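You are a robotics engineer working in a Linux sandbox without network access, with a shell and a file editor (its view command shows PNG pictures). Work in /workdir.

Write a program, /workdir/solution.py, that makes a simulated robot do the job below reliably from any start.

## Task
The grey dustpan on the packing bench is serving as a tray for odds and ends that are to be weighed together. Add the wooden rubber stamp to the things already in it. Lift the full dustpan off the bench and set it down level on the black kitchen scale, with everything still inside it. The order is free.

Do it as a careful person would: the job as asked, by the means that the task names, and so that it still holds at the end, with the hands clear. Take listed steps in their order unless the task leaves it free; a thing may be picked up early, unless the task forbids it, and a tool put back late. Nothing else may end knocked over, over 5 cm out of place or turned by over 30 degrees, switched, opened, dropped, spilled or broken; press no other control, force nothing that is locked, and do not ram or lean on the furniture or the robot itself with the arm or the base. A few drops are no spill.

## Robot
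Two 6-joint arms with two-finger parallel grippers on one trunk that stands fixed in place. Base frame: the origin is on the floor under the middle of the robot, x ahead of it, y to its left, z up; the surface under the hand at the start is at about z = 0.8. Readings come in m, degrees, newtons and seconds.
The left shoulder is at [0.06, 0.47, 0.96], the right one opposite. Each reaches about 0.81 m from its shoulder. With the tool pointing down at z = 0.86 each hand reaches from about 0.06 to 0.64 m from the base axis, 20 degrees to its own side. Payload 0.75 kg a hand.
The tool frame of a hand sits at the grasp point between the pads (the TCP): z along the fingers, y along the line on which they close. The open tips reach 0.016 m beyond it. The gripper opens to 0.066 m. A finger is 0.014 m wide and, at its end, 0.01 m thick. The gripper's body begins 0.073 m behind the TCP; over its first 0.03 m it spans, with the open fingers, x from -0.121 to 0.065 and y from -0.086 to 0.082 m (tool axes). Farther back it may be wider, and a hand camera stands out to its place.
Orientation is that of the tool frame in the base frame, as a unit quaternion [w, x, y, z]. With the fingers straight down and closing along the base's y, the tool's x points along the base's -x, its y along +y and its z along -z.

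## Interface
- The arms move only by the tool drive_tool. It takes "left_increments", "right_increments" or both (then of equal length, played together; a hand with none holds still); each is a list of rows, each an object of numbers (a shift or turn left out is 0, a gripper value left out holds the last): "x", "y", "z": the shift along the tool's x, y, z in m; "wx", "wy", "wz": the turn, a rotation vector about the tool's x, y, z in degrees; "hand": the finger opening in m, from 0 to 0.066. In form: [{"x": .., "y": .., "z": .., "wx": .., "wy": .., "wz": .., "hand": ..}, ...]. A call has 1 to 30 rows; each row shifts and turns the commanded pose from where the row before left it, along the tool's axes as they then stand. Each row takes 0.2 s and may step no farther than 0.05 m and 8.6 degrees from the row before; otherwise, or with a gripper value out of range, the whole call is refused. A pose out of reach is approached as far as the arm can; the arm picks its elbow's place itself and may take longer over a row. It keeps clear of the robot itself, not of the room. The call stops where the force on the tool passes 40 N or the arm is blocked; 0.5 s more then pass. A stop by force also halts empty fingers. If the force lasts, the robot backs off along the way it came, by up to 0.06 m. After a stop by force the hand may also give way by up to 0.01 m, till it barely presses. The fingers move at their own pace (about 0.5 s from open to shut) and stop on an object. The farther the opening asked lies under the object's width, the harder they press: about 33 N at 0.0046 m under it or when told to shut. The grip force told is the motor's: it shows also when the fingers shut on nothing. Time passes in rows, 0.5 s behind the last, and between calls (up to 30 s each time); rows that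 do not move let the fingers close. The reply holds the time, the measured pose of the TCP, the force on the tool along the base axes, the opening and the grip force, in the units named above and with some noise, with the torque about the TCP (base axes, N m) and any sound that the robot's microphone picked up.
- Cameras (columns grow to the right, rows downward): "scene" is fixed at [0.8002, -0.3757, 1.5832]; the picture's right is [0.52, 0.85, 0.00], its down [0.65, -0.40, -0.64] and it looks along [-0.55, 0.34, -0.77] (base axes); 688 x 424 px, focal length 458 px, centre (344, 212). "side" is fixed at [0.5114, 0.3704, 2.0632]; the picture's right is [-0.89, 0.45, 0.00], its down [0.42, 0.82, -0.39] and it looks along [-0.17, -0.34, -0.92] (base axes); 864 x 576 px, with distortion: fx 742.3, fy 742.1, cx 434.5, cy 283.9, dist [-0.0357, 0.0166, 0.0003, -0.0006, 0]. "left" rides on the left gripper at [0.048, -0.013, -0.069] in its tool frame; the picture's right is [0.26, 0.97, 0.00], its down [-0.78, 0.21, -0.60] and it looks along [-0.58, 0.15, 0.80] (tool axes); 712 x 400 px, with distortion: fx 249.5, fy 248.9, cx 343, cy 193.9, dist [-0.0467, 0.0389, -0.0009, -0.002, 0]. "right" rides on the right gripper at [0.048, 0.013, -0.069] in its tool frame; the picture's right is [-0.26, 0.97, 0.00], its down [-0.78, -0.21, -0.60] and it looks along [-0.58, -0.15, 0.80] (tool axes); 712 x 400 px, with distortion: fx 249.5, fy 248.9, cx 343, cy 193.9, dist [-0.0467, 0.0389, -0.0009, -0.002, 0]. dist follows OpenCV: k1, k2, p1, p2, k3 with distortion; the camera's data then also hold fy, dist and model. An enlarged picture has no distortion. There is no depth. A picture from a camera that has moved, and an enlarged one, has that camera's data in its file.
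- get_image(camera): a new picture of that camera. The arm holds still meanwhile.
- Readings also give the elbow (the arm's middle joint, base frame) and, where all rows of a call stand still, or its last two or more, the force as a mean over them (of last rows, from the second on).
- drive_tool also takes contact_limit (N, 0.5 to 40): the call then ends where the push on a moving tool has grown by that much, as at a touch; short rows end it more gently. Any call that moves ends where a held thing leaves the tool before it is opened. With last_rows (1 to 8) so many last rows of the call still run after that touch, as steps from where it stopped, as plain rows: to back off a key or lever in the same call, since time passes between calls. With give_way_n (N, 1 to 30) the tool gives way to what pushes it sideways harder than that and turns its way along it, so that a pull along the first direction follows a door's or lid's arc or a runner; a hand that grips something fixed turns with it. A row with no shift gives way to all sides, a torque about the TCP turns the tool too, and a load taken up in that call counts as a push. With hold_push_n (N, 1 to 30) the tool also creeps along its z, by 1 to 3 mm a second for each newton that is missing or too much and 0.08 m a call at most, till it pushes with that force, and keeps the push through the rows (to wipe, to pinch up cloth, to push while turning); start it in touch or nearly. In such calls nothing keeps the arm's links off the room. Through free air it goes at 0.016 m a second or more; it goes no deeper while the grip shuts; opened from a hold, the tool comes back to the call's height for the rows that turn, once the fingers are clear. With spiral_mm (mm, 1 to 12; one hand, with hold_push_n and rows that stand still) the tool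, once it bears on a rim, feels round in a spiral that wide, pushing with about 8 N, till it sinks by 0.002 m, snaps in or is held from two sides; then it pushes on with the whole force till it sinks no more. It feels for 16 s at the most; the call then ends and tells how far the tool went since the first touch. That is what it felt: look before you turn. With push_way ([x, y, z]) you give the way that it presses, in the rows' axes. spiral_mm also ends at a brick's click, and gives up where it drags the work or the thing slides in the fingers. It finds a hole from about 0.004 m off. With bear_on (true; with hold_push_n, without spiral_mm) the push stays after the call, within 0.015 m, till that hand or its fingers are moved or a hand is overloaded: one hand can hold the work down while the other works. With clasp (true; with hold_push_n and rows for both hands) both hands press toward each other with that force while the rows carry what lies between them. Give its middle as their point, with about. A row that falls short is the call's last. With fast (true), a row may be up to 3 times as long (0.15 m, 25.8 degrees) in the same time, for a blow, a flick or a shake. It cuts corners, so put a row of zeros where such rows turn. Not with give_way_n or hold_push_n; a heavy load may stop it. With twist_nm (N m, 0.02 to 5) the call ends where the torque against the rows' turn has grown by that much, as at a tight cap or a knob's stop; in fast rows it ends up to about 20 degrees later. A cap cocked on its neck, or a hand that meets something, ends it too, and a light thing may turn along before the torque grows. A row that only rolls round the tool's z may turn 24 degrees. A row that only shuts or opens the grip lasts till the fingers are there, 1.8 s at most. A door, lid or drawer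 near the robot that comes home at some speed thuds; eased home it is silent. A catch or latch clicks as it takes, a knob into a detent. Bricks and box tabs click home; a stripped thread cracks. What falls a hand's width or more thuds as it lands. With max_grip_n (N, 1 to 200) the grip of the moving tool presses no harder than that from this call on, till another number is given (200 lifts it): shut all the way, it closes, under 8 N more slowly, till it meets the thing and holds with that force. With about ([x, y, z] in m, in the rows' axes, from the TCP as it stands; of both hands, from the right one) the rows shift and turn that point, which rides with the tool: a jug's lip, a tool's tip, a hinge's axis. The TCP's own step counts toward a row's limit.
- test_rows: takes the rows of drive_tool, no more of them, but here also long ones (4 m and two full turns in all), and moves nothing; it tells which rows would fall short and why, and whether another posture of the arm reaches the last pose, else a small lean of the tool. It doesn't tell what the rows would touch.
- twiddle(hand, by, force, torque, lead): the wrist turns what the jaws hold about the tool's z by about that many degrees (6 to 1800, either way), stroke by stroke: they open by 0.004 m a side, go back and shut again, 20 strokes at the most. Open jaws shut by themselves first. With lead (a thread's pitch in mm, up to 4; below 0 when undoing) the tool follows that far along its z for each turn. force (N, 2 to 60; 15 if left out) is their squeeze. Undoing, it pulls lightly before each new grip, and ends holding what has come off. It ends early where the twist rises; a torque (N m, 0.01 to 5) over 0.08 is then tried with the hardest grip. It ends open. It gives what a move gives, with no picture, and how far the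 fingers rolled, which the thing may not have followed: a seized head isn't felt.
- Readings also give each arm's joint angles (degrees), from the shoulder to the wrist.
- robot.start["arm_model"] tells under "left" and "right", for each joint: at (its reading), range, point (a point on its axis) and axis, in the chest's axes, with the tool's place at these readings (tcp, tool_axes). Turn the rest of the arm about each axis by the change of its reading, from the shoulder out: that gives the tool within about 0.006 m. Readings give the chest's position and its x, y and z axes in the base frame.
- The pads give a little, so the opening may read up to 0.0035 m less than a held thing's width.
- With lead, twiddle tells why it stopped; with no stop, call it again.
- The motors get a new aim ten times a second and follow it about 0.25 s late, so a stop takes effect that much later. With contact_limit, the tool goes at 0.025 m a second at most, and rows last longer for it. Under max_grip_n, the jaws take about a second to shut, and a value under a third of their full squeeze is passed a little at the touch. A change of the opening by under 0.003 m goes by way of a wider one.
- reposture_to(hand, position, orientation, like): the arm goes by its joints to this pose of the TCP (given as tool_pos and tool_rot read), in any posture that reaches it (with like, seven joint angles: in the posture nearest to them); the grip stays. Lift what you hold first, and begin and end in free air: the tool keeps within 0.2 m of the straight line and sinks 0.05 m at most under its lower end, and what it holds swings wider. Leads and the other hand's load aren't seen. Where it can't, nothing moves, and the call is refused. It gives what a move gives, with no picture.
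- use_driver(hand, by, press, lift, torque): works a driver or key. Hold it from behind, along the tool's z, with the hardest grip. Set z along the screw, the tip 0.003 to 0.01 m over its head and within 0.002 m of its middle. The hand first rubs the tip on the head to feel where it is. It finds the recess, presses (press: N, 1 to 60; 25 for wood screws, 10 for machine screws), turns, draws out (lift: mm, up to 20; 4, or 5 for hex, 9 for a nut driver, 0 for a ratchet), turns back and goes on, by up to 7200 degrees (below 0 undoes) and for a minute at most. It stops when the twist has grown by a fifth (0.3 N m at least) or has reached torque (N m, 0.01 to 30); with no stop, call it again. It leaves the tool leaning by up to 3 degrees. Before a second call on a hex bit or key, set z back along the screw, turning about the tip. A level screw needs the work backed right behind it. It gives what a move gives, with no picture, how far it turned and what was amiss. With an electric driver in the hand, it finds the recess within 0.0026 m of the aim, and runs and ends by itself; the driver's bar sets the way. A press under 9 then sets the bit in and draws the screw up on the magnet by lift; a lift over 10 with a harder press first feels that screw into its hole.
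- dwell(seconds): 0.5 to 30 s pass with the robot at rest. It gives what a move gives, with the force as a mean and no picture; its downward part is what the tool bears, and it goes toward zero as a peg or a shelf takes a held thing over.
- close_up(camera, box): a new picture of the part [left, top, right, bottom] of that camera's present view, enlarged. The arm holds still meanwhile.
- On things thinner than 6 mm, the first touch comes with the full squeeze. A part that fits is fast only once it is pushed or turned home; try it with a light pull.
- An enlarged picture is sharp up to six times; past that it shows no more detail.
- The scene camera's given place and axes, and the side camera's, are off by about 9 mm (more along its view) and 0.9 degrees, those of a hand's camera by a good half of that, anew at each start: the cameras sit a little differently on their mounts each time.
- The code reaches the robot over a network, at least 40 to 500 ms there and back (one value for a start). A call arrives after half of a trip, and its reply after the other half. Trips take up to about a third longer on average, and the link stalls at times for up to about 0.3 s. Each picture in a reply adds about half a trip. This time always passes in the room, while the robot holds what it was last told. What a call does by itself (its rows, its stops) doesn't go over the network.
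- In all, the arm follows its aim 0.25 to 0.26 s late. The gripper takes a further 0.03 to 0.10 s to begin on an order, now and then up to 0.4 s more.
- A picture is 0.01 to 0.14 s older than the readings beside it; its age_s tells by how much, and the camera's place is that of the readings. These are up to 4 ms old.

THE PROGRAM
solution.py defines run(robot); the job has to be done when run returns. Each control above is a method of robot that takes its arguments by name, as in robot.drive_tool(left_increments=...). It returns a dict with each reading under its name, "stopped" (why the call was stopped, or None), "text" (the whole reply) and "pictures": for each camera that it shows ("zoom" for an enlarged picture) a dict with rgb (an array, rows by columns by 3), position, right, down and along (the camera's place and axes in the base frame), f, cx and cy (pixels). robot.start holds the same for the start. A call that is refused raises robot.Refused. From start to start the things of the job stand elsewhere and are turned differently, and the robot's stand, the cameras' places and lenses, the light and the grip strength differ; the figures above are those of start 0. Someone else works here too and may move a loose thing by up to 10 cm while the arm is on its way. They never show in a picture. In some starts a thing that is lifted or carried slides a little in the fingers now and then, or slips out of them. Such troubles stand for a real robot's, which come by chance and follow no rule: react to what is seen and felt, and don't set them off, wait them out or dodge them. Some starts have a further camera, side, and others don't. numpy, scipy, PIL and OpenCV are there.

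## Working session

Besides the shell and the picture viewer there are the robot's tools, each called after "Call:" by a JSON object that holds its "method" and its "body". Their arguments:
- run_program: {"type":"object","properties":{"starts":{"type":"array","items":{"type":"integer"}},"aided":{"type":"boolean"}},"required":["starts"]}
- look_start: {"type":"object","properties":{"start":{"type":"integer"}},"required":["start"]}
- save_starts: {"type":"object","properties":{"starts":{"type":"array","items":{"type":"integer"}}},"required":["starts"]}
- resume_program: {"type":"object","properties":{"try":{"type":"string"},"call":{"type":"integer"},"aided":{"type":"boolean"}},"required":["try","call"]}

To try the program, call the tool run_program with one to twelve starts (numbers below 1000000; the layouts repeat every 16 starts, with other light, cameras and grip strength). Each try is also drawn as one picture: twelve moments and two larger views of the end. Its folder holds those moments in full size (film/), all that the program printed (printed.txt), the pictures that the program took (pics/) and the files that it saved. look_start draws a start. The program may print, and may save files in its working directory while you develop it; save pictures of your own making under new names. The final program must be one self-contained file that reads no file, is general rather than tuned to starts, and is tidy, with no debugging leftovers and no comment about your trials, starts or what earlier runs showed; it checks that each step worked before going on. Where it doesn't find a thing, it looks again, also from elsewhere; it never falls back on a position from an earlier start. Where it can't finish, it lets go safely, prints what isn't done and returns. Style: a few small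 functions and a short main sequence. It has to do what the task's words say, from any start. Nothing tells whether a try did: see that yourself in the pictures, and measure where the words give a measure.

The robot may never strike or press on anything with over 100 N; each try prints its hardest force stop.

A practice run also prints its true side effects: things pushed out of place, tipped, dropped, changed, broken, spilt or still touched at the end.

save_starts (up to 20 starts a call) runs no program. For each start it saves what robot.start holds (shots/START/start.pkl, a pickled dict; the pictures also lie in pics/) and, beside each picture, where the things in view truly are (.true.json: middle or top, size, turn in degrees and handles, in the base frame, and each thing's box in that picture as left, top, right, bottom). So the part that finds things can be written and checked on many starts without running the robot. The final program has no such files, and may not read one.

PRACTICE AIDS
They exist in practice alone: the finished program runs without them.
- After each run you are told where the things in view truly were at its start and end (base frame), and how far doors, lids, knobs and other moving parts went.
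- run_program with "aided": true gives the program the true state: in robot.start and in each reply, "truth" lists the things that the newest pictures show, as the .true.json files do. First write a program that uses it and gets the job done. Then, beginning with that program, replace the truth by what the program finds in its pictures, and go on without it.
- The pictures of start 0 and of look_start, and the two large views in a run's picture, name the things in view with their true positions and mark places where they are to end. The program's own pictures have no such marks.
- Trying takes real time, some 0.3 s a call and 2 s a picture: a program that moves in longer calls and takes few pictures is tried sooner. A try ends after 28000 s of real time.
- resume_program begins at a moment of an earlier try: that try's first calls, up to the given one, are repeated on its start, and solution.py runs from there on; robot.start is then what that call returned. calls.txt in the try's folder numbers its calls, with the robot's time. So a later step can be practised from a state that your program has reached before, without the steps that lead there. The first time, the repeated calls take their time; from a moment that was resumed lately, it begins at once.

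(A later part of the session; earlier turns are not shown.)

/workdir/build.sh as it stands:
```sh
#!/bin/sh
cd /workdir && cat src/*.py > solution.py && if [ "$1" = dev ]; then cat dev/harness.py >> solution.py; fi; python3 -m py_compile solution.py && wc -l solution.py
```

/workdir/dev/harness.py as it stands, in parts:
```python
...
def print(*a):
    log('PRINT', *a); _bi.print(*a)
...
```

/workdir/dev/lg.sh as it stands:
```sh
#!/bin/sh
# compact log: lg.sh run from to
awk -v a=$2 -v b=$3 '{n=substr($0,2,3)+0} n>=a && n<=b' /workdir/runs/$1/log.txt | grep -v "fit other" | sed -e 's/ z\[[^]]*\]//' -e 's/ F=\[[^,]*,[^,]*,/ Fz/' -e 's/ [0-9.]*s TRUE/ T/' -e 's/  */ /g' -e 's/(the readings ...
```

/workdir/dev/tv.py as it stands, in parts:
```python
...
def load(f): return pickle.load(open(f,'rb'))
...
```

Call:
{"method": "run_program", "body": {"starts": [205,208,209,210,211,212,213,214,215,216]}}

```text
start 205: the program ran to its end; ended at 287 s after 158 calls; force stops 0; side effects: none; picture: runs/022_start205/film.png
truly, at the start (base frame, m): rubber stamp middle [0.468, -0.076, 0.839], turned 114.0 degrees; dustpan top [0.4, 0.137, 0.805], turned 0.0 degrees; dustpan middle [0.362, 0.137, 0.832], turned 0.0 degrees; kitchen scale pan top [0.375, -0.282, 0.824], turned 0.0 degrees; empty tape core middle [0.4, 0.198, 0.828], turned -90.0 degrees; kitchen scale middle [0.375, -0.3, 0.812], turned 0.0 degrees; marker pen middle [0.425, 0.087, 0.813], turned -90.0 degrees; this way up label middle [0.548, -0.153, 0.801], turned -90.0 degrees; kitchen scale tare button middle [0.453, -0.406, 0.825], slid to -0.0 (shut 0.0, open 0.002); packing slip middle [0.56, -0.312, 0.8]; fragile label middle [0.548, -0.047, 0.801], turned -90.0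 degrees; label backing sheet middle [0.585, -0.1, 0.8], turned -90.0 degrees; checked label middle [0.621, -0.153, 0.801], turned -90.0 degrees; heavy label middle [0.621, -0.047, 0.801], turned -90.0 degrees; sponge middle [0.57, 0.34, 0.816]; packing slip middle [0.56, -0.475, 0.8]
truly, at the end (base frame, m): rubber stamp middle [0.349, -0.284, 0.867], turned 97.0 degrees; dustpan top [0.365, -0.261, 0.829], turned 0.0 degrees; dustpan middle [0.327, -0.261, 0.856], turned 0.0 degrees; kitchen scale pan top [0.375, -0.282, 0.824], turned 0.0 degrees; marker pen middle [0.379, -0.311, 0.836], turned -89.0 degrees; kitchen scale tare button middle [0.453, -0.406, 0.825], slid to -0.0 (shut 0.0, open 0.002); kitchen scale middle [0.375, -0.3, 0.812], turned 0.0 degrees; empty tape core middle [0.362, -0.202, 0.852], turned -91.0 degrees
truly, parts that move: kitchen scale tare button slides from 0 (shut) to 2 (open) mm: -0 at the start, -0 to -0 on the way, -0 at the end
Looking again, since the left arm was stopped: stopped in row 2 (left hand): the held thing left the tool; the commanded pose is now the measured one.
Done: the dustpan is on the scale, with the stamp and its other things in it.

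start 208: the program ran to its end; ended at 261 s after 130 calls; force stops 0; side effects: none; picture: runs/022_start208/film.png
truly, at the start (base frame, m): rubber stamp middle [0.363, -0.114, 0.839], turned -146.0 degrees; dustpan top [0.4, 0.137, 0.805], turned 0.0 degrees; dustpan middle [0.362, 0.137, 0.832], turned 0.0 degrees; kitchen scale pan top [0.375, -0.282, 0.824], turned 0.0 degrees; kitchen scale middle [0.375, -0.3, 0.812], turned 0.0 degrees; kitchen scale tare button middle [0.453, -0.406, 0.825], slid to -0.0 (shut 0.0, open 0.002); marker pen middle [0.425, 0.087, 0.813], turned -90.0 degrees; empty tape core middle [0.4, 0.198, 0.828], turned -90.0 degrees; this way up label middle [0.548, -0.153, 0.801], turned -90.0 degrees; packing slip middle [0.56, -0.312, 0.8]; fragile label middle [0.548, -0.047, 0.801], turned -90.0 degrees; label backing sheet middle [0.585, -0.1, 0.8], turned -90.0 degrees; checked label middle [0.621, -0.153, 0.801], turned -90.0 degrees; heavy label middle [0.621, -0.047, 0.801], turned -90.0 degrees; packing slip middle [0.56, -0.475, 0.8]
truly, at the end (base frame, m): rubber stamp middle [0.352, -0.281, 0.866], turned -87.0 degrees; dustpan top [0.377, -0.259, 0.829], turned 0.0 degrees; dustpan middle [0.339, -0.258, 0.856], turned 0.0 degrees; kitchen scale pan top [0.375, -0.282, 0.824], turned 0.0 degrees; marker pen middle [0.396, -0.307, 0.836], turned -89.0 degrees; kitchen scale tare button middle [0.453, -0.406, 0.825], slid to -0.0 (shut 0.0, open 0.002); kitchen scale middle [0.375, -0.3, 0.812], turned 0.0 degrees; empty tape core middle [0.375, -0.197, 0.852], turned -89.0 degrees
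truly, parts that move: kitchen scale tare button slides from 0 (shut) to 2 (open) mm: -0 at the start, -0 to -0 on the way, -0 at the end
Done: the dustpan is on the scale, with the stamp and its other things in it.

start 209: the program ran to its end; ended at 275 s after 129 calls; force stops 0; side effects: none; picture: runs/022_start209/film.png
truly, at the start (base frame, m): rubber stamp middle [0.459, -0.114, 0.839], turned 12.0 degrees; dustpan top [0.4, 0.137, 0.805], turned 0.0 degrees; dustpan middle [0.362, 0.137, 0.832], turned 0.0 degrees; kitchen scale pan top [0.375, -0.282, 0.824], turned 0.0 degrees; empty tape core middle [0.4, 0.197, 0.828], turned -90.0 degrees; marker pen middle [0.425, 0.087, 0.813], turned -90.0 degrees; kitchen scale middle [0.375, -0.3, 0.812], turned 0.0 degrees; fragile label middle [0.548, -0.047, 0.801], turned -90.0 degrees; sponge middle [0.57, 0.34, 0.816]; heavy label middle [0.621, -0.047, 0.801], turned -90.0 degrees; label backing sheet middle [0.585, -0.1, 0.8], turned -90.0 degrees; kitchen scale tare button middle [0.453, -0.406, 0.825], slid to -0.0 (shut 0.0, open 0.002); this way up label middle [0.548, -0.153, 0.801], turned -90.0 degrees; spare tape roll middle [0.705, 0.11, 0.824], turned -90.0 degrees; packing slip middle [0.56, -0.312, 0.8]; checked label middle [0.621, -0.153, 0.801], turned -90.0 degrees
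truly, at the end (base frame, m): rubber stamp middle [0.361, -0.303, 0.867], turned 103.0 degrees; dustpan top [0.376, -0.263, 0.829], turned -1.0 degrees; dustpan middle [0.338, -0.263, 0.856], turned -1.0 degrees; kitchen scale pan top [0.375, -0.282, 0.824], turned 0.0 degrees; marker pen middle [0.398, -0.315, 0.837], turned -91.0 degrees; kitchen scale tare button middle [0.453, -0.406, 0.825], slid to -0.0 (shut 0.0, open 0.002); kitchen scale middle [0.375, -0.3, 0.812], turned 0.0 degrees; empty tape core middle [0.377, -0.203, 0.852], turned -91.0 degrees
truly, parts that move: kitchen scale tare button slides from 0 (shut) to 2 (open) mm: -0 at the start, -0 to -0 on the way, -0 at the end
Done: the dustpan is on the scale, with the stamp and its other things in it.

start 210: the program ran to its end; ended at 294 s after 160 calls; force stops 0; side effects: none; picture: runs/022_start210/film.png
truly, at the start (base frame, m): rubber stamp middle [0.421, -0.145, 0.839], turned -156.0 degrees; dustpan top [0.45, 0.087, 0.805], turned 0.0 degrees; dustpan middle [0.412, 0.087, 0.832], turned 0.0 degrees; kitchen scale pan top [0.425, -0.332, 0.824], turned 0.0 degrees; empty tape core middle [0.45, 0.148, 0.828], turned -90.0 degrees; kitchen scale middle [0.425, -0.35, 0.812], turned 0.0 degrees; marker pen middle [0.475, 0.037, 0.813], turned -90.0 degrees; kitchen scale tare button middle [0.503, -0.456, 0.825], slid to -0.0 (shut 0.0, open 0.002); this way up label middle [0.598, -0.203, 0.801], turned -90.0 degrees; packing slip middle [0.61, -0.362, 0.8]; fragile label middle [0.598, -0.097, 0.801], turned -90.0 degrees; label backing sheet middle [0.635, -0.15, 0.8], turned -90.0 degrees; checked label middle [0.671, -0.203, 0.801], turned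 -90.0 degrees
truly, at the end (base frame, m): rubber stamp middle [0.41, -0.357, 0.867], turned -79.0 degrees; dustpan top [0.423, -0.314, 0.829], turned 0.0 degrees; dustpan middle [0.386, -0.314, 0.856], turned 0.0 degrees; kitchen scale pan top [0.425, -0.332, 0.824], turned 0.0 degrees; marker pen middle [0.44, -0.366, 0.836], turned -90.0 degrees; kitchen scale middle [0.425, -0.35, 0.812], turned 0.0 degrees; empty tape core middle [0.428, -0.257, 0.852], turned -90.0 degrees; kitchen scale tare button middle [0.503, -0.456, 0.825], slid to -0.0 (shut 0.0, open 0.002)
truly, parts that move: kitchen scale tare button slides from 0 (shut) to 2 (open) mm: -0 at the start, -0 to -0 on the way, -0 at the end; top desk pedestal drawer slides from 0 (shut) to 455 (open) mm: 0 at the start, 0 to 0 on the way, 0 at the end
Looking again, since the dustpan slid in the fingers.
Looking again, since the dustpan slipped out of the fingers.
Done: the dustpan is on the scale, with the stamp and its other things in it.

start 211: the program ran to its end; ended at 270 s after 118 calls; force stops 0; side effects: none; picture: runs/022_start211/film.png
truly, at the start (base frame, m): rubber stamp middle [0.468, -0.102, 0.839], turned 81.0 degrees; dustpan top [0.45, 0.137, 0.805], turned 0.0 degrees; dustpan middle [0.412, 0.137, 0.832], turned 0.0 degrees; kitchen scale pan top [0.425, -0.282, 0.824], turned 0.0 degrees; empty tape core middle [0.45, 0.198, 0.828], turned -90.0 degrees; marker pen middle [0.475, 0.087, 0.813], turned -90.0 degrees; kitchen scale middle [0.425, -0.3, 0.812], turned 0.0 degrees; this way up label middle [0.598, -0.153, 0.801], turned -90.0 degrees; fragile label middle [0.598, -0.047, 0.801], turned -90.0 degrees; kitchen scale tare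 button middle [0.503, -0.406, 0.825], slid to -0.0 (shut 0.0, open 0.002)
truly, at the end (base frame, m): rubber stamp middle [0.411, -0.323, 0.867], turned 90.0 degrees; dustpan top [0.424, -0.259, 0.829], turned 0.0 degrees; dustpan middle [0.386, -0.259, 0.856], turned 0.0 degrees; kitchen scale pan top [0.425, -0.282, 0.824], turned 0.0 degrees; marker pen middle [0.443, -0.31, 0.836], turned -91.0 degrees; kitchen scale middle [0.425, -0.3, 0.812], turned 0.0 degrees; kitchen scale tare button middle [0.503, -0.406, 0.825], slid to -0.0 (shut 0.0, open 0.002); empty tape core middle [0.424, -0.203, 0.852], turned -83.0 degrees
truly, parts that move: kitchen scale tare button slides from 0 (shut) to 2 (open) mm: -0 at the start, -0 to -0 on the way, -0 at the end; top desk pedestal drawer slides from 0 (shut) to 455 (open) mm: 0 at the start, 0 to 0 on the way, 0 at the end
Looking again, since the right arm was stopped: stopped in row 14 (right hand): the held thing left the tool; the commanded pose is now the measured one.
Looking again, since the dustpan slipped out of the fingers.
Done: the dustpan is on the scale, with the stamp and its other things in it.

start 212: the program ran to its end; ended at 256 s after 135 calls; force stops 0; side effects: none; picture: runs/022_start212/film.png
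truly, at the start (base frame, m): rubber stamp middle [0.442, 0.011, 0.839], turned -22.0 degrees; dustpan top [0.45, 0.187, 0.805], turned 0.0 degrees; dustpan middle [0.412, 0.187, 0.832], turned 0.0 degrees; kitchen scale pan top [0.425, -0.232, 0.824], turned 0.0 degrees; empty tape core middle [0.45, 0.248, 0.828], turned -90.0 degrees; marker pen middle [0.475, 0.137, 0.813], turned -90.0 degrees; kitchen scale middle [0.425, -0.25, 0.812], turned 0.0 degrees; fragile label middle [0.598, 0.003, 0.801], turned -90.0 degrees; kitchen scale tare button middle [0.503, -0.356, 0.825], slid to -0.0 (shut 0.0, open 0.002); this way up label middle [0.598, -0.103, 0.801], turned -90.0 degrees
truly, at the end (base frame, m): rubber stamp middle [0.414, -0.227, 0.867], turned -98.0 degrees; dustpan top [0.42, -0.208, 0.829], turned 0.0 degrees; dustpan middle [0.382, -0.208, 0.856], turned 0.0 degrees; kitchen scale pan top [0.425, -0.232, 0.824], turned 0.0 degrees; marker pen middle [0.446, -0.258, 0.837], turned -90.0 degrees; kitchen scale tare button middle [0.503, -0.356, 0.825], slid to -0.0 (shut 0.0, open 0.002); kitchen scale middle [0.425, -0.25, 0.812], turned 0.0 degrees
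truly, parts that move: kitchen scale tare button slides from 0 (shut) to 2 (open) mm: -0 at the start, -0 to -0 on the way, -0 at the end; top desk pedestal drawer slides from 0 (shut) to 455 (open) mm: 0 at the start, 0 to 0 on the way, 0 at the end; spray bottle trigger turns from 0 (shut) to 20 (open) degrees: -0 at the start, -0 to -0 on the way, -0 at the end
Done: the dustpan is on the scale, with the stamp and its other things in it.

start 213: the program ran to its end; ended at 280 s after 130 calls; force stops 0; side effects: none; picture: runs/022_start213/film.png
truly, at the start (base frame, m): rubber stamp middle [0.454, 0.021, 0.839], turned -12.0 degrees; dustpan top [0.45, 0.187, 0.805], turned 0.0 degrees; dustpan middle [0.412, 0.187, 0.832], turned 0.0 degrees; kitchen scale pan top [0.425, -0.232, 0.824], turned 0.0 degrees; empty tape core middle [0.45, 0.247, 0.828], turned -90.0 degrees; kitchen scale middle [0.425, -0.25, 0.812], turned 0.0 degrees; marker pen middle [0.475, 0.137, 0.813], turned -90.0 degrees; kitchen scale tare button middle [0.503, -0.356, 0.825], slid to -0.0 (shut 0.0, open 0.002); this way up label middle [0.598, -0.103, 0.801], turned -90.0 degrees; fragile label middle [0.598, 0.003, 0.801], turned -90.0 degrees; packing slip middle [0.61, -0.262, 0.8]; label backing sheet middle [0.635, -0.05, 0.8], turned -90.0 degrees; checked label middle [0.671, -0.103, 0.801], turned -90.0 degrees; sponge middle [0.62, 0.39, 0.816]; heavy label middle [0.671, 0.003, 0.801], turned -90.0 degrees
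truly, at the end (base frame, m): rubber stamp middle [0.42, -0.223, 0.867], turned -90.0 degrees; dustpan top [0.43, -0.209, 0.829], turned -1.0 degrees; dustpan middle [0.393, -0.208, 0.856], turned -1.0 degrees; kitchen scale pan top [0.425, -0.232, 0.824], turned 0.0 degrees; kitchen scale tare button middle [0.503, -0.356, 0.825], slid to -0.0 (shut 0.0, open 0.002); marker pen middle [0.454, -0.257, 0.837], turned -91.0 degrees; kitchen scale middle [0.425, -0.25, 0.812], turned 0.0 degrees
truly, parts that move: kitchen scale tare button slides from 0 (shut) to 2 (open) mm: -0 at the start, -0 to -0 on the way, -0 at the end; top desk pedestal drawer slides from 0 (shut) to 455 (open) mm: 0 at the start, 0 to 0 on the way, 0 at the end
Done: the dustpan is on the scale, with the stamp and its other things in it.

start 214: the program ran to its end; ended at 285 s after 131 calls; force stops 0; side effects: none; picture: runs/022_start214/film.png
truly, at the start (base frame, m): rubber stamp middle [0.396, -0.109, 0.839], turned -75.0 degrees; dustpan top [0.4, 0.137, 0.805], turned 0.0 degrees; dustpan middle [0.362, 0.137, 0.832], turned 0.0 degrees; kitchen scale pan top [0.375, -0.282, 0.824], turned 0.0 degrees; marker pen middle [0.425, 0.087, 0.813], turned -90.0 degrees; empty tape core middle [0.4, 0.197, 0.828], turned -90.0 degrees; kitchen scale middle [0.375, -0.3, 0.812], turned 0.0 degrees; fragile label middle [0.548, -0.047, 0.801], turned -90.0 degrees; this way up label middle [0.548, -0.153, 0.801], turned -90.0 degrees; label backing sheet middle [0.585, -0.1, 0.8], turned -90.0 degrees; kitchen scale tare button middle [0.453, -0.406, 0.825], slid to -0.0 (shut 0.0, open 0.002); heavy label middle [0.621, -0.047, 0.801], turned -90.0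 degrees; packing slip middle [0.56, -0.312, 0.8]; sponge middle [0.57, 0.34, 0.816]; spare tape roll middle [0.705, 0.11, 0.824], turned -90.0 degrees; checked label middle [0.621, -0.153, 0.801], turned -90.0 degrees
truly, at the end (base frame, m): rubber stamp middle [0.365, -0.287, 0.867], turned -89.0 degrees; dustpan top [0.379, -0.255, 0.829], turned 0.0 degrees; dustpan middle [0.341, -0.255, 0.856], turned 0.0 degrees; kitchen scale pan top [0.375, -0.282, 0.824], turned 0.0 degrees; marker pen middle [0.396, -0.306, 0.836], turned -91.0 degrees; kitchen scale tare button middle [0.453, -0.406, 0.825], slid to -0.0 (shut 0.0, open 0.002); kitchen scale middle [0.375, -0.3, 0.812], turned 0.0 degrees; empty tape core middle [0.38, -0.195, 0.852], turned -90.0 degrees
truly, parts that move: kitchen scale tare button slides from 0 (shut) to 2 (open) mm: -0 at the start, -0 to -0 on the way, -0 at the end
Done: the dustpan is on the scale, with the stamp and its other things in it.

start 215: the program ran to its end; ended at 245 s after 127 calls; force stops 0; side effects: none; picture: runs/022_start215/film.png
truly, at the start (base frame, m): rubber stamp middle [0.437, -0.103, 0.839], turned 53.0 degrees; dustpan top [0.4, 0.137, 0.805], turned 0.0 degrees; dustpan middle [0.362, 0.137, 0.832], turned 0.0 degrees; kitchen scale pan top [0.375, -0.282, 0.824], turned 0.0 degrees; marker pen middle [0.425, 0.087, 0.813], turned -90.0 degrees; empty tape core middle [0.4, 0.197, 0.828], turned -90.0 degrees; kitchen scale middle [0.375, -0.3, 0.812], turned 0.0 degrees; fragile label middle [0.548, -0.047, 0.801], turned -90.0 degrees; this way up label middle [0.548, -0.153, 0.801], turned -90.0 degrees; label backing sheet middle [0.585, -0.1, 0.8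], turned -90.0 degrees; kitchen scale tare button middle [0.453, -0.406, 0.825], slid to -0.0 (shut 0.0, open 0.002)
truly, at the end (base frame, m): rubber stamp middle [0.364, -0.283, 0.867], turned 82.0 degrees; dustpan top [0.372, -0.258, 0.829], turned 0.0 degrees; dustpan middle [0.334, -0.258, 0.856], turned 0.0 degrees; kitchen scale pan top [0.375, -0.282, 0.824], turned 0.0 degrees; marker pen middle [0.399, -0.308, 0.837], turned -89.0 degrees; kitchen scale tare button middle [0.453, -0.406, 0.825], slid to -0.0 (shut 0.0, open 0.002); kitchen scale middle [0.375, -0.3, 0.812], turned 0.0 degrees; empty tape core middle [0.371, -0.198, 0.852], turned -90.0 degrees
truly, parts that move: kitchen scale tare button slides from 0 (shut) to 2 (open) mm: -0 at the start, -0 to -0 on the way, -0 at the end; top desk pedestal drawer slides from 0 (shut) to 455 (open) mm: 0 at the start, 0 to 0 on the way, 0 at the end
Done: the dustpan is on the scale, with the stamp and its other things in it.

start 216: the program ran to its end; ended at 244 s after 111 calls; force stops 0; side effects: none; picture: runs/022_start216/film.png
truly, at the start (base frame, m): rubber stamp middle [0.476, -0.095, 0.839], turned -12.0 degrees; dustpan top [0.4, 0.137, 0.805], turned 0.0 degrees; dustpan middle [0.362, 0.137, 0.832], turned 0.0 degrees; kitchen scale pan top [0.375, -0.282, 0.824], turned 0.0 degrees; empty tape core middle [0.4, 0.198, 0.828], turned -90.0 degrees; marker pen middle [0.425, 0.087, 0.813], turned -90.0 degrees; kitchen scale middle [0.375, -0.3, 0.812], turned 0.0 degrees; kitchen scale tare button middle [0.453, -0.406, 0.825], slid to -0.0 (shut 0.0, open 0.002); this way up label middle [0.548, -0.153, 0.801], turned -90.0 degrees; packing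 slip middle [0.56, -0.312, 0.8]; fragile label middle [0.548, -0.047, 0.801], turned -90.0 degrees; label backing sheet middle [0.585, -0.1, 0.8], turned -90.0 degrees; checked label middle [0.621, -0.153, 0.801], turned -90.0 degrees; sponge middle [0.57, 0.34, 0.816]; heavy label middle [0.621, -0.047, 0.801], turned -90.0 degrees; packing slip middle [0.56, -0.475, 0.8]
truly, at the end (base frame, m): rubber stamp middle [0.357, -0.273, 0.867], turned -88.0 degrees; dustpan top [0.375, -0.253, 0.829], turned 0.0 degrees; dustpan middle [0.337, -0.252, 0.856], turned 0.0 degrees; kitchen scale pan top [0.375, -0.282, 0.824], turned 0.0 degrees; marker pen middle [0.4, -0.303, 0.837], turned -90.0 degrees; kitchen scale tare button middle [0.453, -0.406, 0.825], slid to -0.0 (shut 0.0, open 0.002); kitchen scale middle [0.375, -0.3, 0.812], turned 0.0 degrees; empty tape core middle [0.376, -0.192, 0.852], turned -90.0 degrees
truly, parts that move: kitchen scale tare button slides from 0 (shut) to 2 (open) mm: -0 at the start, -0 to -0 on the way, -0 at the end
Looking again, since the stamp seems to have been moved.
Done: the dustpan is on the scale, with the stamp and its other things in it.
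```

```bash
cd /workdir; python3 dev/sm.py 022; for s in 205 210 211; do echo == $s; grep -n "PRINT Look" -B5 runs/022_start$s/log.txt | grep -v "fit other" | cut -c1-190; done; grep -n "PRINT Look" -B8 runs/022_start216/log.txt | cut -c1-190
```

```text
022_start205 [158 282.4] RLLR pan0.66 scale0.80 stamp0.57 stampH0.65 panH0.64  tilt 0
     [ 66 131.7] PRINT  the left  in row 2 (left hand): the held thing left the tool
022_start208 [130 255.8] LLR pan0.61 scale0.79 stamp0.55 stampH0.62 panH0.66  tilt 0 its 77
022_start209 [129 269.0] RLR pan0.67 scale0.80 stamp0.46 stampH0.66 panH0.60  tilt 0
022_start210 [160 289.8] RRLR pan0.37 scale0.81 stamp0.48 stampH0.66 panH0.64  tilt 0
     [ 63 129.8] PRINT  the dustpan slid in the fingers.
     [102 201.0] PRINT  the dustpan slipped out of the fingers.
022_start211 [118 263.5] RLR pan0.28 scale0.81 stamp0.46 stampH0.61 panH0.67  tilt 0
     [ 28  77.8] PRINT  the right  in row 14 (right hand): the held thing left the tool
     [ 61 153.1] PRINT  the dustpan slipped out of the fingers.
022_start212 [135 251.1] LLR pan0.69 scale0.81 stamp0.22 stampH0.67 panH0.60  tilt 0
022_start213 [130 274.1] LLR pan0.61 scale0.75 stamp0.42 stampH0.67 panH0.62  tilt 0
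022_start214 [131 278.6] LLR pan0.67 scale0.82 stamp0.45 stampH0.59 panH0.63  tilt 0
022_start215 [127 240.2] RLR pan0.68 scale0.80 stamp0.46 stampH0.63 panH0.60  tilt 0
022_start216 [111 238.5] RRR pan0.62 scale0.60 stamp0.01 stampH0.67 panH0.63  tilt 0
     [ 18  48.9] PRINT  the stamp seems to have been moved.
== 205
65-[ 62 126.8] left move (320 168 825 | -12.5 -16.9 -88.5) n=3 miss=[-1.2  0.2 -1.6  0.3  0.2  0.5] w=0.0240 g=0.0 F=[-8.2, 8.2, 2.1]
66-[ 63 127.8] left grip 0 moved=[-0.1 -0.8  0.3 -0.2 -0.1 -0.2] w=0.0028 g=33.4 F=[-9.2, 8.0, 2.2]
67-[ 64 127.8]   fit pan scene q=0.70 (407 142 780 | 1.1 2.8 1.5) d[3 3 2 0 0 2] 0.7s
68-[ 64 127.8]   fit pan scene q=0.69 (405 141 779 | 1.0 3.0 1.6) d[2 3 1 0 0 2] 0.3s
69-[ 66 131.7] STOPPED stopped in row 2 (left hand): the held thing left the tool; the commanded pose is now the measured one
70:[ 66 131.7] PRINT Looking again, since the left arm was stopped: stopped in row 2 (left hand): the held thing left the tool; the commanded pose is now the measured one.
== 210
67-[ 60 125.1]   fit pan scene q=0.71 (453 78 791 | -0.5 1.1 -1.2) d[ 5  1  4  0  0 -2] 1.2s
68-[ 60 125.1]   fit pan scene q=0.72 (453 77 789 | -0.8 1.0 -0.9) d[ 4  0  2  0  0 -1] 0.5s
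69-[ 62 129.8] right move (366 60 877 | 17.8 -23.3 87.9) n=2 miss=[-1.8  0.9 -0.4  0.2  0.3  0.1] w=0.0027 g=23.0 F=[0.1, 1.8, -11.8]
70-[ 63 129.8]   fit pan scene q=0.75 (448 78 811 | 1.1 4.3 -0.6) d[ -3   4 -31   2   4   0] 0.8s
71-[ 63 129.8]   fit pan scene q=0.53 (455 82 827 | -0.9 1.1 -0.4) d[  4   7 -15   0   0   0] 0.4s
72:[ 63 129.8] PRINT Looking again, since the dustpan slid in the fingers.
--
113-[100 196.0]   fit pan scene q=0.74 (442 2 846 | -0.5 1.4 0.2) d[2 1 2 0 0 0] 1.1s
114-[100 196.0]   fit pan scene q=0.74 (441 1 846 | -0.5 1.4 0.2) d[2 0 2 0 0 0] 0.4s
115-[101 196.0]   fit scale scene q=0.84 (427 -356 794 | -1.1 0.1 0.4) d[0 1 0 0 0 0] 1.1s
116-[101 196.0]   fit scale scene q=0.85 (426 -357 793 | -1.2 0.0 0.5) d[ 0 -1  0  0  0  0] 0.6s
117-[102 201.0] left move (341 -1 874 | -13.6 -18.3 -90.4) n=1 miss=[ 2.2 -1.9  4.4 -0.3 -0.5 -0.2] w=0.0000 g=17.8 F=[-11.3, 17.8, 0.1]
118:[102 201.0] PRINT Looking again, since the dustpan slipped out of the fingers.
== 211
30-[ 24  68.5] right grip 0 moved=[ 0.4  1.   0.7  0.2 -0.2 -0.2] w=0.0295 g=24.1 F=[-7.6, -6.4, 3.9]
31-[ 25  68.5]   fit stamp scene q=0.69 (441 -117 842 | 0.0 -2.6 79.0) d[-3 -4 -5 -1  0  0] 1.2s
32-[ 25  68.5]   fit stamp scene q=0.69 (444 -114 846 | 0.2 -2.5 78.8) d[ 0 -1 -1  0  0  0] 0.6s
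33-[ 27  74.1] right move (474 -99 936 | 17.8 -42.3 42.4) n=2 miss=[-1.1  0.4 -0.7 -0.4  0.3  0.3] w=0.0298 g=24.2 F=[1.2, 2.3, -7.9]
34-[ 28  77.8] STOPPED stopped in row 14 (right hand): the held thing left the tool; the commanded pose is now the measured one
35:[ 28  77.8] PRINT Looking again, since the right arm was stopped: stopped in row 14 (right hand): the held thing left the tool; the commanded pose is now the measured one.
--
72-[ 59 147.1]   fit pan scene q=0.72 (422 87 846 | -0.4 0.9 0.7) d[0 0 1 0 0 0] 0.9s
73-[ 59 147.1]   fit pan scene q=0.72 (422 87 846 | -0.3 0.8 0.7) d[0 0 1 0 0 0] 0.4s
74-[ 60 147.1]   fit scale scene q=0.83 (408 -300 796 | 0.3 0.0 -0.7) d[1 1 1 0 0 0] 1.0s
75-[ 60 147.1]   fit scale scene q=0.82 (407 -301 795 | 0.2 -0.1 -0.6) d[0 0 0 0 0 0] 0.4s
76-[ 61 153.1] left move (354 84 875 | -12.8 -12.2 -88.7) n=1 miss=[-0.4 -2.2  2.5 -0.5 -0.4 -0.2] w=0.0000 g=19.0 F=[-10.0, 12.1, -1.2]
77:[ 61 153.1] PRINT Looking again, since the dustpan slipped out of the fingers.
14-[ 11   6.3] plan right tool (461 -104 861 | 41.6 -24.0 114.3) -> (370 100 865 | 15.7 -37.9 43.1) place (370 100 865 | 0.0 0.0 93.3) 1.6s
15-[ 12  38.8] right grip 0.066 moved=[-0.9 -0.6  0.1  0.3 -0.6 -0.2] w=0.0662 g=0.2 F=[1.5, 0.2, -0.1]
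16-[ 13  38.8]   fit other right q=0.91  d[11  1 -3  0  1  1] 1.1s
17-[ 16  48.9] right move (490 -154 930 | 41.6 -24.0 114.3) n=1 miss=[ 1.3 -0.9  1.  -0.3 -0.1  0.5] w=0.0662 g=0.1 F=[4.7, 1.5, 4.4]
18-[ 17  48.9]   fit other right q=0.91  d[-7 10 -2 -1 -1  0] 1.1s
19-[ 17  48.9]   fit stamp right q=0.69 (476 -85 863 | 0.1 3.1 164.5) d[16 19  2 -2  0 -4] 1.6s
20-[ 18  48.9]   fit stamp scene q=0.06 (493 -32 829 | -1.7 1.5 177.1) d[41 51  5  1  0  9] 1.1s
21-[ 18  48.9]   fit stamp scene q=0.01 (454 -82 824 | -1.2 2.3 168.2) d[2 1 0 0 0 0] 0.5s
22:[ 18  48.9] PRINT Looking again, since the stamp seems to have been moved.
```

```bash
cd /workdir && python3 - <<'E'
import pickle
for r,a,b in (('022_start205',62,67),('022_start210',58,66),('022_start210',95,103),('022_start211',24,30),('022_start211',54,62),('021_start200',56,64),('021_start200',125,130),('020_start143',134,143)):
    M=pickle.load(open(f'runs/{r}/moves.pkl','rb'))[0]
    print(r)
    for m in M:
        if a<=m['call']<=b:
            import re
            t=m['text']; s=m['side']
            print('  ',m['call'],m['t'],'n',m['n'],'z %.3f'%m['pose'][2,3],'w',m['w'],re.findall(s+r'_gripper_force[^\d]*([\d.]+)',t),m['F'],re.findall(r'[^\n]*(?:sound|hear|thud|micro)[^\n]*',t))
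E
grep -l "slid\|slipped\|left the tool" runs/01[0-7]*/log.txt runs/02*/log.txt | sed 's/.log.txt//;s/runs.//' | tr '\n' ' '
```

```text
022_start205
   62 126.8 n 1 z 0.823 w 0.024 ['0.0'] [-8.2, 8.2, 2.1] []
   63 127.8 n 1 z 0.824 w 0.0028 ['33.4'] [-9.2, 8.0, 2.2] []
   65 130.6 n 5 z 0.865 w 0.0024 ['33.1'] [-2.2, 1.1, -12.2] []
   66 131.7 n 2 z 0.879 w 0.0 ['25.5'] [-1.4, 0.2, 5.3] []
   67 132.7 n 1 z 0.879 w 0.025 ['0.1'] [-0.6, -0.2, 4.6] []
022_start210
   58 124.2 n 1 z 0.822 w 0.0242 ['0.1'] [-12.2, -17.6, 3.4] []
   59 125.1 n 1 z 0.822 w 0.0029 ['23.0'] [-12.3, -20.4, 2.1] []
   61 128.6 n 5 z 0.844 w 0.0047 ['3.0'] [-1.8, -2.6, -11.7] []
   62 129.8 n 3 z 0.877 w 0.0027 ['23.0'] [0.1, 1.8, -11.8] []
   64 135.8 n 20 z 0.860 w 0.0029 ['22.9'] [2.3, 5.5, 2.6] []
   65 140.3 n 20 z 0.852 w 0.0029 ['23.0'] [-0.4, -1.7, 5.1] []
   66 144.9 n 20 z 0.852 w 0.0029 ['22.8'] [-0.2, -1.1, 6.1] []
022_start210
   95 190.0 n 4 z 0.895 w 0.0029 ['23.3'] [-10.9, 13.3, -1.8] []
   96 191.0 n 2 z 0.875 w 0.0029 ['22.8'] [-11.5, 13.2, -2.0] []
   99 196.0 n 4 z 0.876 w 0.0029 ['22.9'] [-13.0, 16.2, -3.8] []
   102 201.0 n 4 z 0.878 w 0.0 ['17.8'] [-11.3, 17.8, 0.1] []
   103 202.4 n 1 z 0.878 w 0.0251 ['0.0'] [-8.1, 12.2, 1.8] []
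022_start211
   24 68.5 n 1 z 0.864 w 0.0295 ['24.1'] [-7.6, -6.4, 3.9] []
   26 72.8 n 5 z 0.914 w 0.0317 ['0.2'] [-1.4, -1.0, -10.3] []
   27 74.1 n 2 z 0.935 w 0.0298 ['24.2'] [1.2, 2.3, -7.9] []
   28 77.8 n 14 z 0.946 w 0.0 ['18.3'] [16.5, 22.9, -0.6] []
   29 79.0 n 1 z 0.948 w 0.0248 ['0.0'] [15.0, 21.3, -1.8] []
   30 81.1 n 6 z 0.993 w 0.0248 ['0.1'] [12.4, 17.3, -0.3] []
022_start211
   54 140.1 n 2 z 0.876 w 0.0029 ['24.7'] [0.6, -1.6, -14.1] []
   57 145.8 n 4 z 0.891 w 0.0029 ['24.3'] [-12.3, 11.1, -4.4] []
   58 147.1 n 2 z 0.875 w 0.0029 ['24.2'] [-9.9, 11.1, -2.1] []
   61 153.1 n 4 z 0.877 w 0.0 ['19.0'] [-10.0, 12.1, -1.2] []
   62 154.8 n 1 z 0.878 w 0.0249 ['0.1'] [1.2, -0.6, 1.0] []
021_start200
   56 116.1 n 9 z 0.832 w 0.0232 ['0.0'] [-0.7, 2.0, 16.3] []
   57 116.9 n 1 z 0.832 w 0.0238 ['0.1'] [-0.9, 1.8, 3.7] []
   58 117.8 n 1 z 0.832 w 0.0029 ['29.8'] [1.6, 1.1, 2.9] []
   60 121.3 n 5 z 0.867 w 0.0027 ['29.9'] [-1.0, -0.7, -14.4] []
   61 122.3 n 2 z 0.890 w 0.0052 ['0.2'] [-0.7, 0.1, -9.7] []
   63 124.4 n 20 z 0.893 w 0.0001 ['23.9'] [-1.4, 1.2, -1.5] []
   64 125.4 n 1 z 0.893 w 0.0248 ['0.1'] [-1.0, 1.6, -0.6] []
021_start200
   125 225.6 n 1 z 0.828 w 0.0235 ['0.1'] [-5.3, -9.5, 3.9] []
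   126 226.5 n 1 z 0.828 w 0.0029 ['29.9'] [-7.2, -10.9, 3.7] []
   128 229.5 n 5 z 0.859 w 0.0065 ['0.1'] [1.4, 1.1, -9.8] []
   129 230.8 n 3 z 0.887 w 0.0001 ['23.4'] [3.1, 5.1, -8.4] []
   130 231.7 n 1 z 0.888 w 0.0251 ['0.1'] [4.4, 6.1, -7.2] []
020_start143
   134 291.5 n 1 z 0.817 w 0.0242 ['0.0'] [-8.7, -18.2, 1.4] []
   135 292.6 n 1 z 0.817 w 0.0027 ['33.3'] [-6.1, -15.2, 3.5] []
   137 296.1 n 5 z 0.851 w 0.0023 ['32.9'] [-1.9, -5.7, -3.5] []
   138 297.2 n 2 z 0.867 w 0.0023 ['33.0'] [5.1, 11.3, -8.9] []
   140 303.4 n 20 z 0.852 w 0.0023 ['33.6'] [0.7, 3.7, 4.4] []
   142 308.3 n 20 z 0.850 w 0.0023 ['33.0'] [3.5, 6.9, 5.2] []
010_start4 013_start25 013_start5 014_start103 014_start25 015_start114 015_start116 015_start25 016_start116 017_start130 017_start131 017_start132 017_start133 017_start134 017_start135 020_start143 021_start200 022_start205 022_start210 022_start211 
```

```bash
cd /workdir && sed -n 130,140p runs/020_start143/calls.txt | cut -c1-400; sed -n 62,68p runs/022_start205/calls.txt | cut -c1-300; cat > solution.py <<'E'
import numpy as np
from scipy.spatial.transform import Rotation
def run(robot):
    r=robot.get_image(camera='scene')
    r=robot.dwell(seconds=0.5)
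    side='left' if 0.001<r['left_gripper_width']<0.01 else 'right'
    w,x,y,z=r[side+'_tool_rot']; up=Rotation.from_quat([x,y,z,w]).as_matrix()[2]
    for i in range(9):
        d=up*0.009
        r=robot.drive_tool(**{side+'_increments':[dict(x=d[0],y=d[1],z=d[2])]})
        print(r['clock'],r[side+'_tool_pos'][2],r[side+'_gripper_width'],r[side+'_gripper_force'],r['stopped'])
    for i in range(8):
        r=robot.dwell(seconds=0.5); print(r['clock'],r[side+'_gripper_width'],r[side+'_gripper_force'],end='; ')
E
```

```text
130 284.4 s drive_tool
131 284.5 s get_image
132 288.3 s drive_tool
133 290.6 s drive_tool
134 291.5 s drive_tool
135 292.6 s drive_tool
136 292.8 s close_up
137 296.1 s drive_tool
138 297.2 s drive_tool
139 297.4 s close_up
140 303.4 s drive_tool
62 126.8 s drive_tool
63 127.8 s drive_tool
64 127.9 s close_up
65 130.6 s drive_tool
66 131.7 s drive_tool
67 132.7 s drive_tool
68 134.5 s drive_tool
```

Call:
{"method": "resume_program", "body": {"try": "runs/020_start143", "call": 135, "aided": true}}

```text
start 143: the program ran to its end; ended at 309 s after 19 calls; force stops 0; side effects: dustpan is still touched; picture: runs/023_start143/film.png
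truly, at the start (base frame, m): rubber stamp middle [0.428, -0.045, 0.839], turned -38.0 degrees; dustpan top [0.4, 0.187, 0.805], turned 0.0 degrees; dustpan middle [0.362, 0.187, 0.832], turned 0.0 degrees; kitchen scale pan top [0.375, -0.232, 0.824], turned 0.0 degrees; kitchen scale middle [0.375, -0.25, 0.812], turned 0.0 degrees; empty tape core middle [0.4, 0.248, 0.828], turned -90.0 degrees; marker pen middle [0.425, 0.137, 0.813], turned -90.0 degrees; this way up label middle [0.548, -0.103, 0.801], turned -90.0 degrees; fragile label middle [0.548, 0.003, 0.801], turned -90.0 degrees; label backing sheet middle [0.585, -0.05, 0.8], turned -90.0 degrees; kitchen scale tare button middle [0.453, -0.356, 0.825], slid to -0.0 (shut 0.0, open 0.002); packing slip middle [0.56, -0.262, 0.8]; checked label middle [0.621, -0.103, 0.801], turned -90.0 degrees; heavy label middle [0.621, 0.003, 0.801], turned -90.0 degrees; sponge middle [0.57, 0.39, 0.816]; packing slip middle [0.56, -0.425, 0.8]
truly, at the end (base frame, m): rubber stamp middle [0.365, 0.011, 0.875], turned -94.0 degrees; dustpan top [0.372, 0.041, 0.837], turned -4.0 degrees; dustpan middle [0.334, 0.044, 0.864], turned -4.0 degrees; kitchen scale pan top [0.375, -0.232, 0.824], turned 0.0 degrees; marker pen middle [0.388, -0.01, 0.843], turned -93.0 degrees; empty tape core middle [0.377, 0.099, 0.859], turned -96.0 degrees; fragile label middle [0.548, 0.003, 0.801], turned -90.0 degrees; kitchen scale middle [0.375, -0.25, 0.812], turned 0.0 degrees; this way up label middle [0.548, -0.103, 0.801], turned -90.0 degrees; label backing sheet middle [0.585, -0.05, 0.8], turned -90.0 degrees; heavy label middle [0.621, 0.003, 0.801], turned -90.0 degrees; checked label middle [0.621, -0.103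, 0.801], turned -90.0 degrees; packing slip middle [0.56, -0.262, 0.8]; kitchen scale tare button middle [0.453, -0.356, 0.825], slid to -0.0 (shut 0.0, open 0.002); spare tape roll middle [0.705, 0.16, 0.824], turned -90.0 degrees
truly, parts that move: kitchen scale tare button slides from 0 (shut) to 2 (open) mm: -0 at the start, -0 to -0 on the way, -0 at the end
292.2 0.8174 0.0025 33.4 None
293.1 0.8174 0.0025 32.8 None
294.0 0.8203 0.0025 32.7 None
294.9 0.8248 0.0024 33.2 None
295.7 0.8406 0.0042 0.1 None
296.6 0.8445 0.0022 32.7 None
297.5 0.8518 0.0022 33.0 None
298.4 0.8606 0.0022 32.7 None
299.3 0.868 0.0022 33.0 None
300.5 0.0022 33.0; 301.7 0.0022 33.4; 302.8 0.0022 33.5; 304.0 0.0022 33.3; 305.2 0.0022 33.4; 306.4 0.0022 33.2; 307.6 0.0022 33.2; 308.7 0.0022 33.0;
```

Call:
{"method": "resume_program", "body": {"try": "runs/022_start205", "call": 63, "aided": true}}

```text
start 205: the program ran to its end; ended at 144 s after 19 calls; force stops 0; side effects: dustpan is still touched; picture: runs/024_start205/film.png
truly, at the start (base frame, m): rubber stamp middle [0.468, -0.076, 0.839], turned 114.0 degrees; dustpan top [0.4, 0.137, 0.805], turned 0.0 degrees; dustpan middle [0.362, 0.137, 0.832], turned 0.0 degrees; kitchen scale pan top [0.375, -0.282, 0.824], turned 0.0 degrees; empty tape core middle [0.4, 0.198, 0.828], turned -90.0 degrees; kitchen scale middle [0.375, -0.3, 0.812], turned 0.0 degrees; marker pen middle [0.425, 0.087, 0.813], turned -90.0 degrees; this way up label middle [0.548, -0.153, 0.801], turned -90.0 degrees; kitchen scale tare button middle [0.453, -0.406, 0.825], slid to -0.0 (shut 0.0, open 0.002); packing slip middle [0.56, -0.312, 0.8]; fragile label middle [0.548, -0.047, 0.801], turned -90.0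 degrees; label backing sheet middle [0.585, -0.1, 0.8], turned -90.0 degrees; checked label middle [0.621, -0.153, 0.801], turned -90.0 degrees; heavy label middle [0.621, -0.047, 0.801], turned -90.0 degrees; sponge middle [0.57, 0.34, 0.816]; packing slip middle [0.56, -0.475, 0.8]
truly, at the end (base frame, m): rubber stamp middle [0.384, 0.119, 0.874], turned 98.0 degrees; dustpan top [0.399, 0.146, 0.836], turned 2.0 degrees; dustpan middle [0.363, 0.144, 0.865], turned 2.0 degrees; kitchen scale pan top [0.375, -0.282, 0.824], turned 0.0 degrees; empty tape core middle [0.398, 0.206, 0.859], turned -88.0 degrees; marker pen middle [0.424, 0.1, 0.842], turned -86.0 degrees; sponge middle [0.57, 0.34, 0.816]; fragile label middle [0.548, -0.047, 0.801], turned -90.0 degrees; heavy label middle [0.621, -0.047, 0.801], turned -90.0 degrees; kitchen scale tare button middle [0.453, -0.406, 0.825], slid to -0.0 (shut 0.0, open 0.002); label backing sheet middle [0.585, -0.1, 0.8], turned -90.0 degrees; kitchen scale middle [0.375, -0.3, 0.812], turned 0.0 degrees; spare tape roll middle [0.705, 0.11, 0.824], turned -90.0 degrees; this way up label middle [0.548, -0.153, 0.801], turned -90.0 degrees
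truly, parts that move: kitchen scale tare button slides from 0 (shut) to 2 (open) mm: -0 at the start, -0 to -0 on the way, -0 at the end
129.3 0.825 0.0027 33.0 None
130.1 0.8279 0.0027 32.5 None
130.9 0.8352 0.0026 33.4 None
131.7 0.8431 0.0026 32.6 None
132.5 0.8562 0.0067 0.4 None
133.2 0.8628 0.0028 33.3 None
134.0 0.8703 0.0026 33.2 None
134.8 0.8799 0.0026 33.4 None
135.6 0.8882 0.0026 32.9 None
136.7 0.0026 32.4; 137.7 0.0026 32.9; 138.8 0.0026 33.4; 139.9 0.0026 32.7; 141.0 0.0026 32.5; 142.0 0.0026 32.8; 143.1 0.0026 32.6; 144.2 0.0026 33.0;
```

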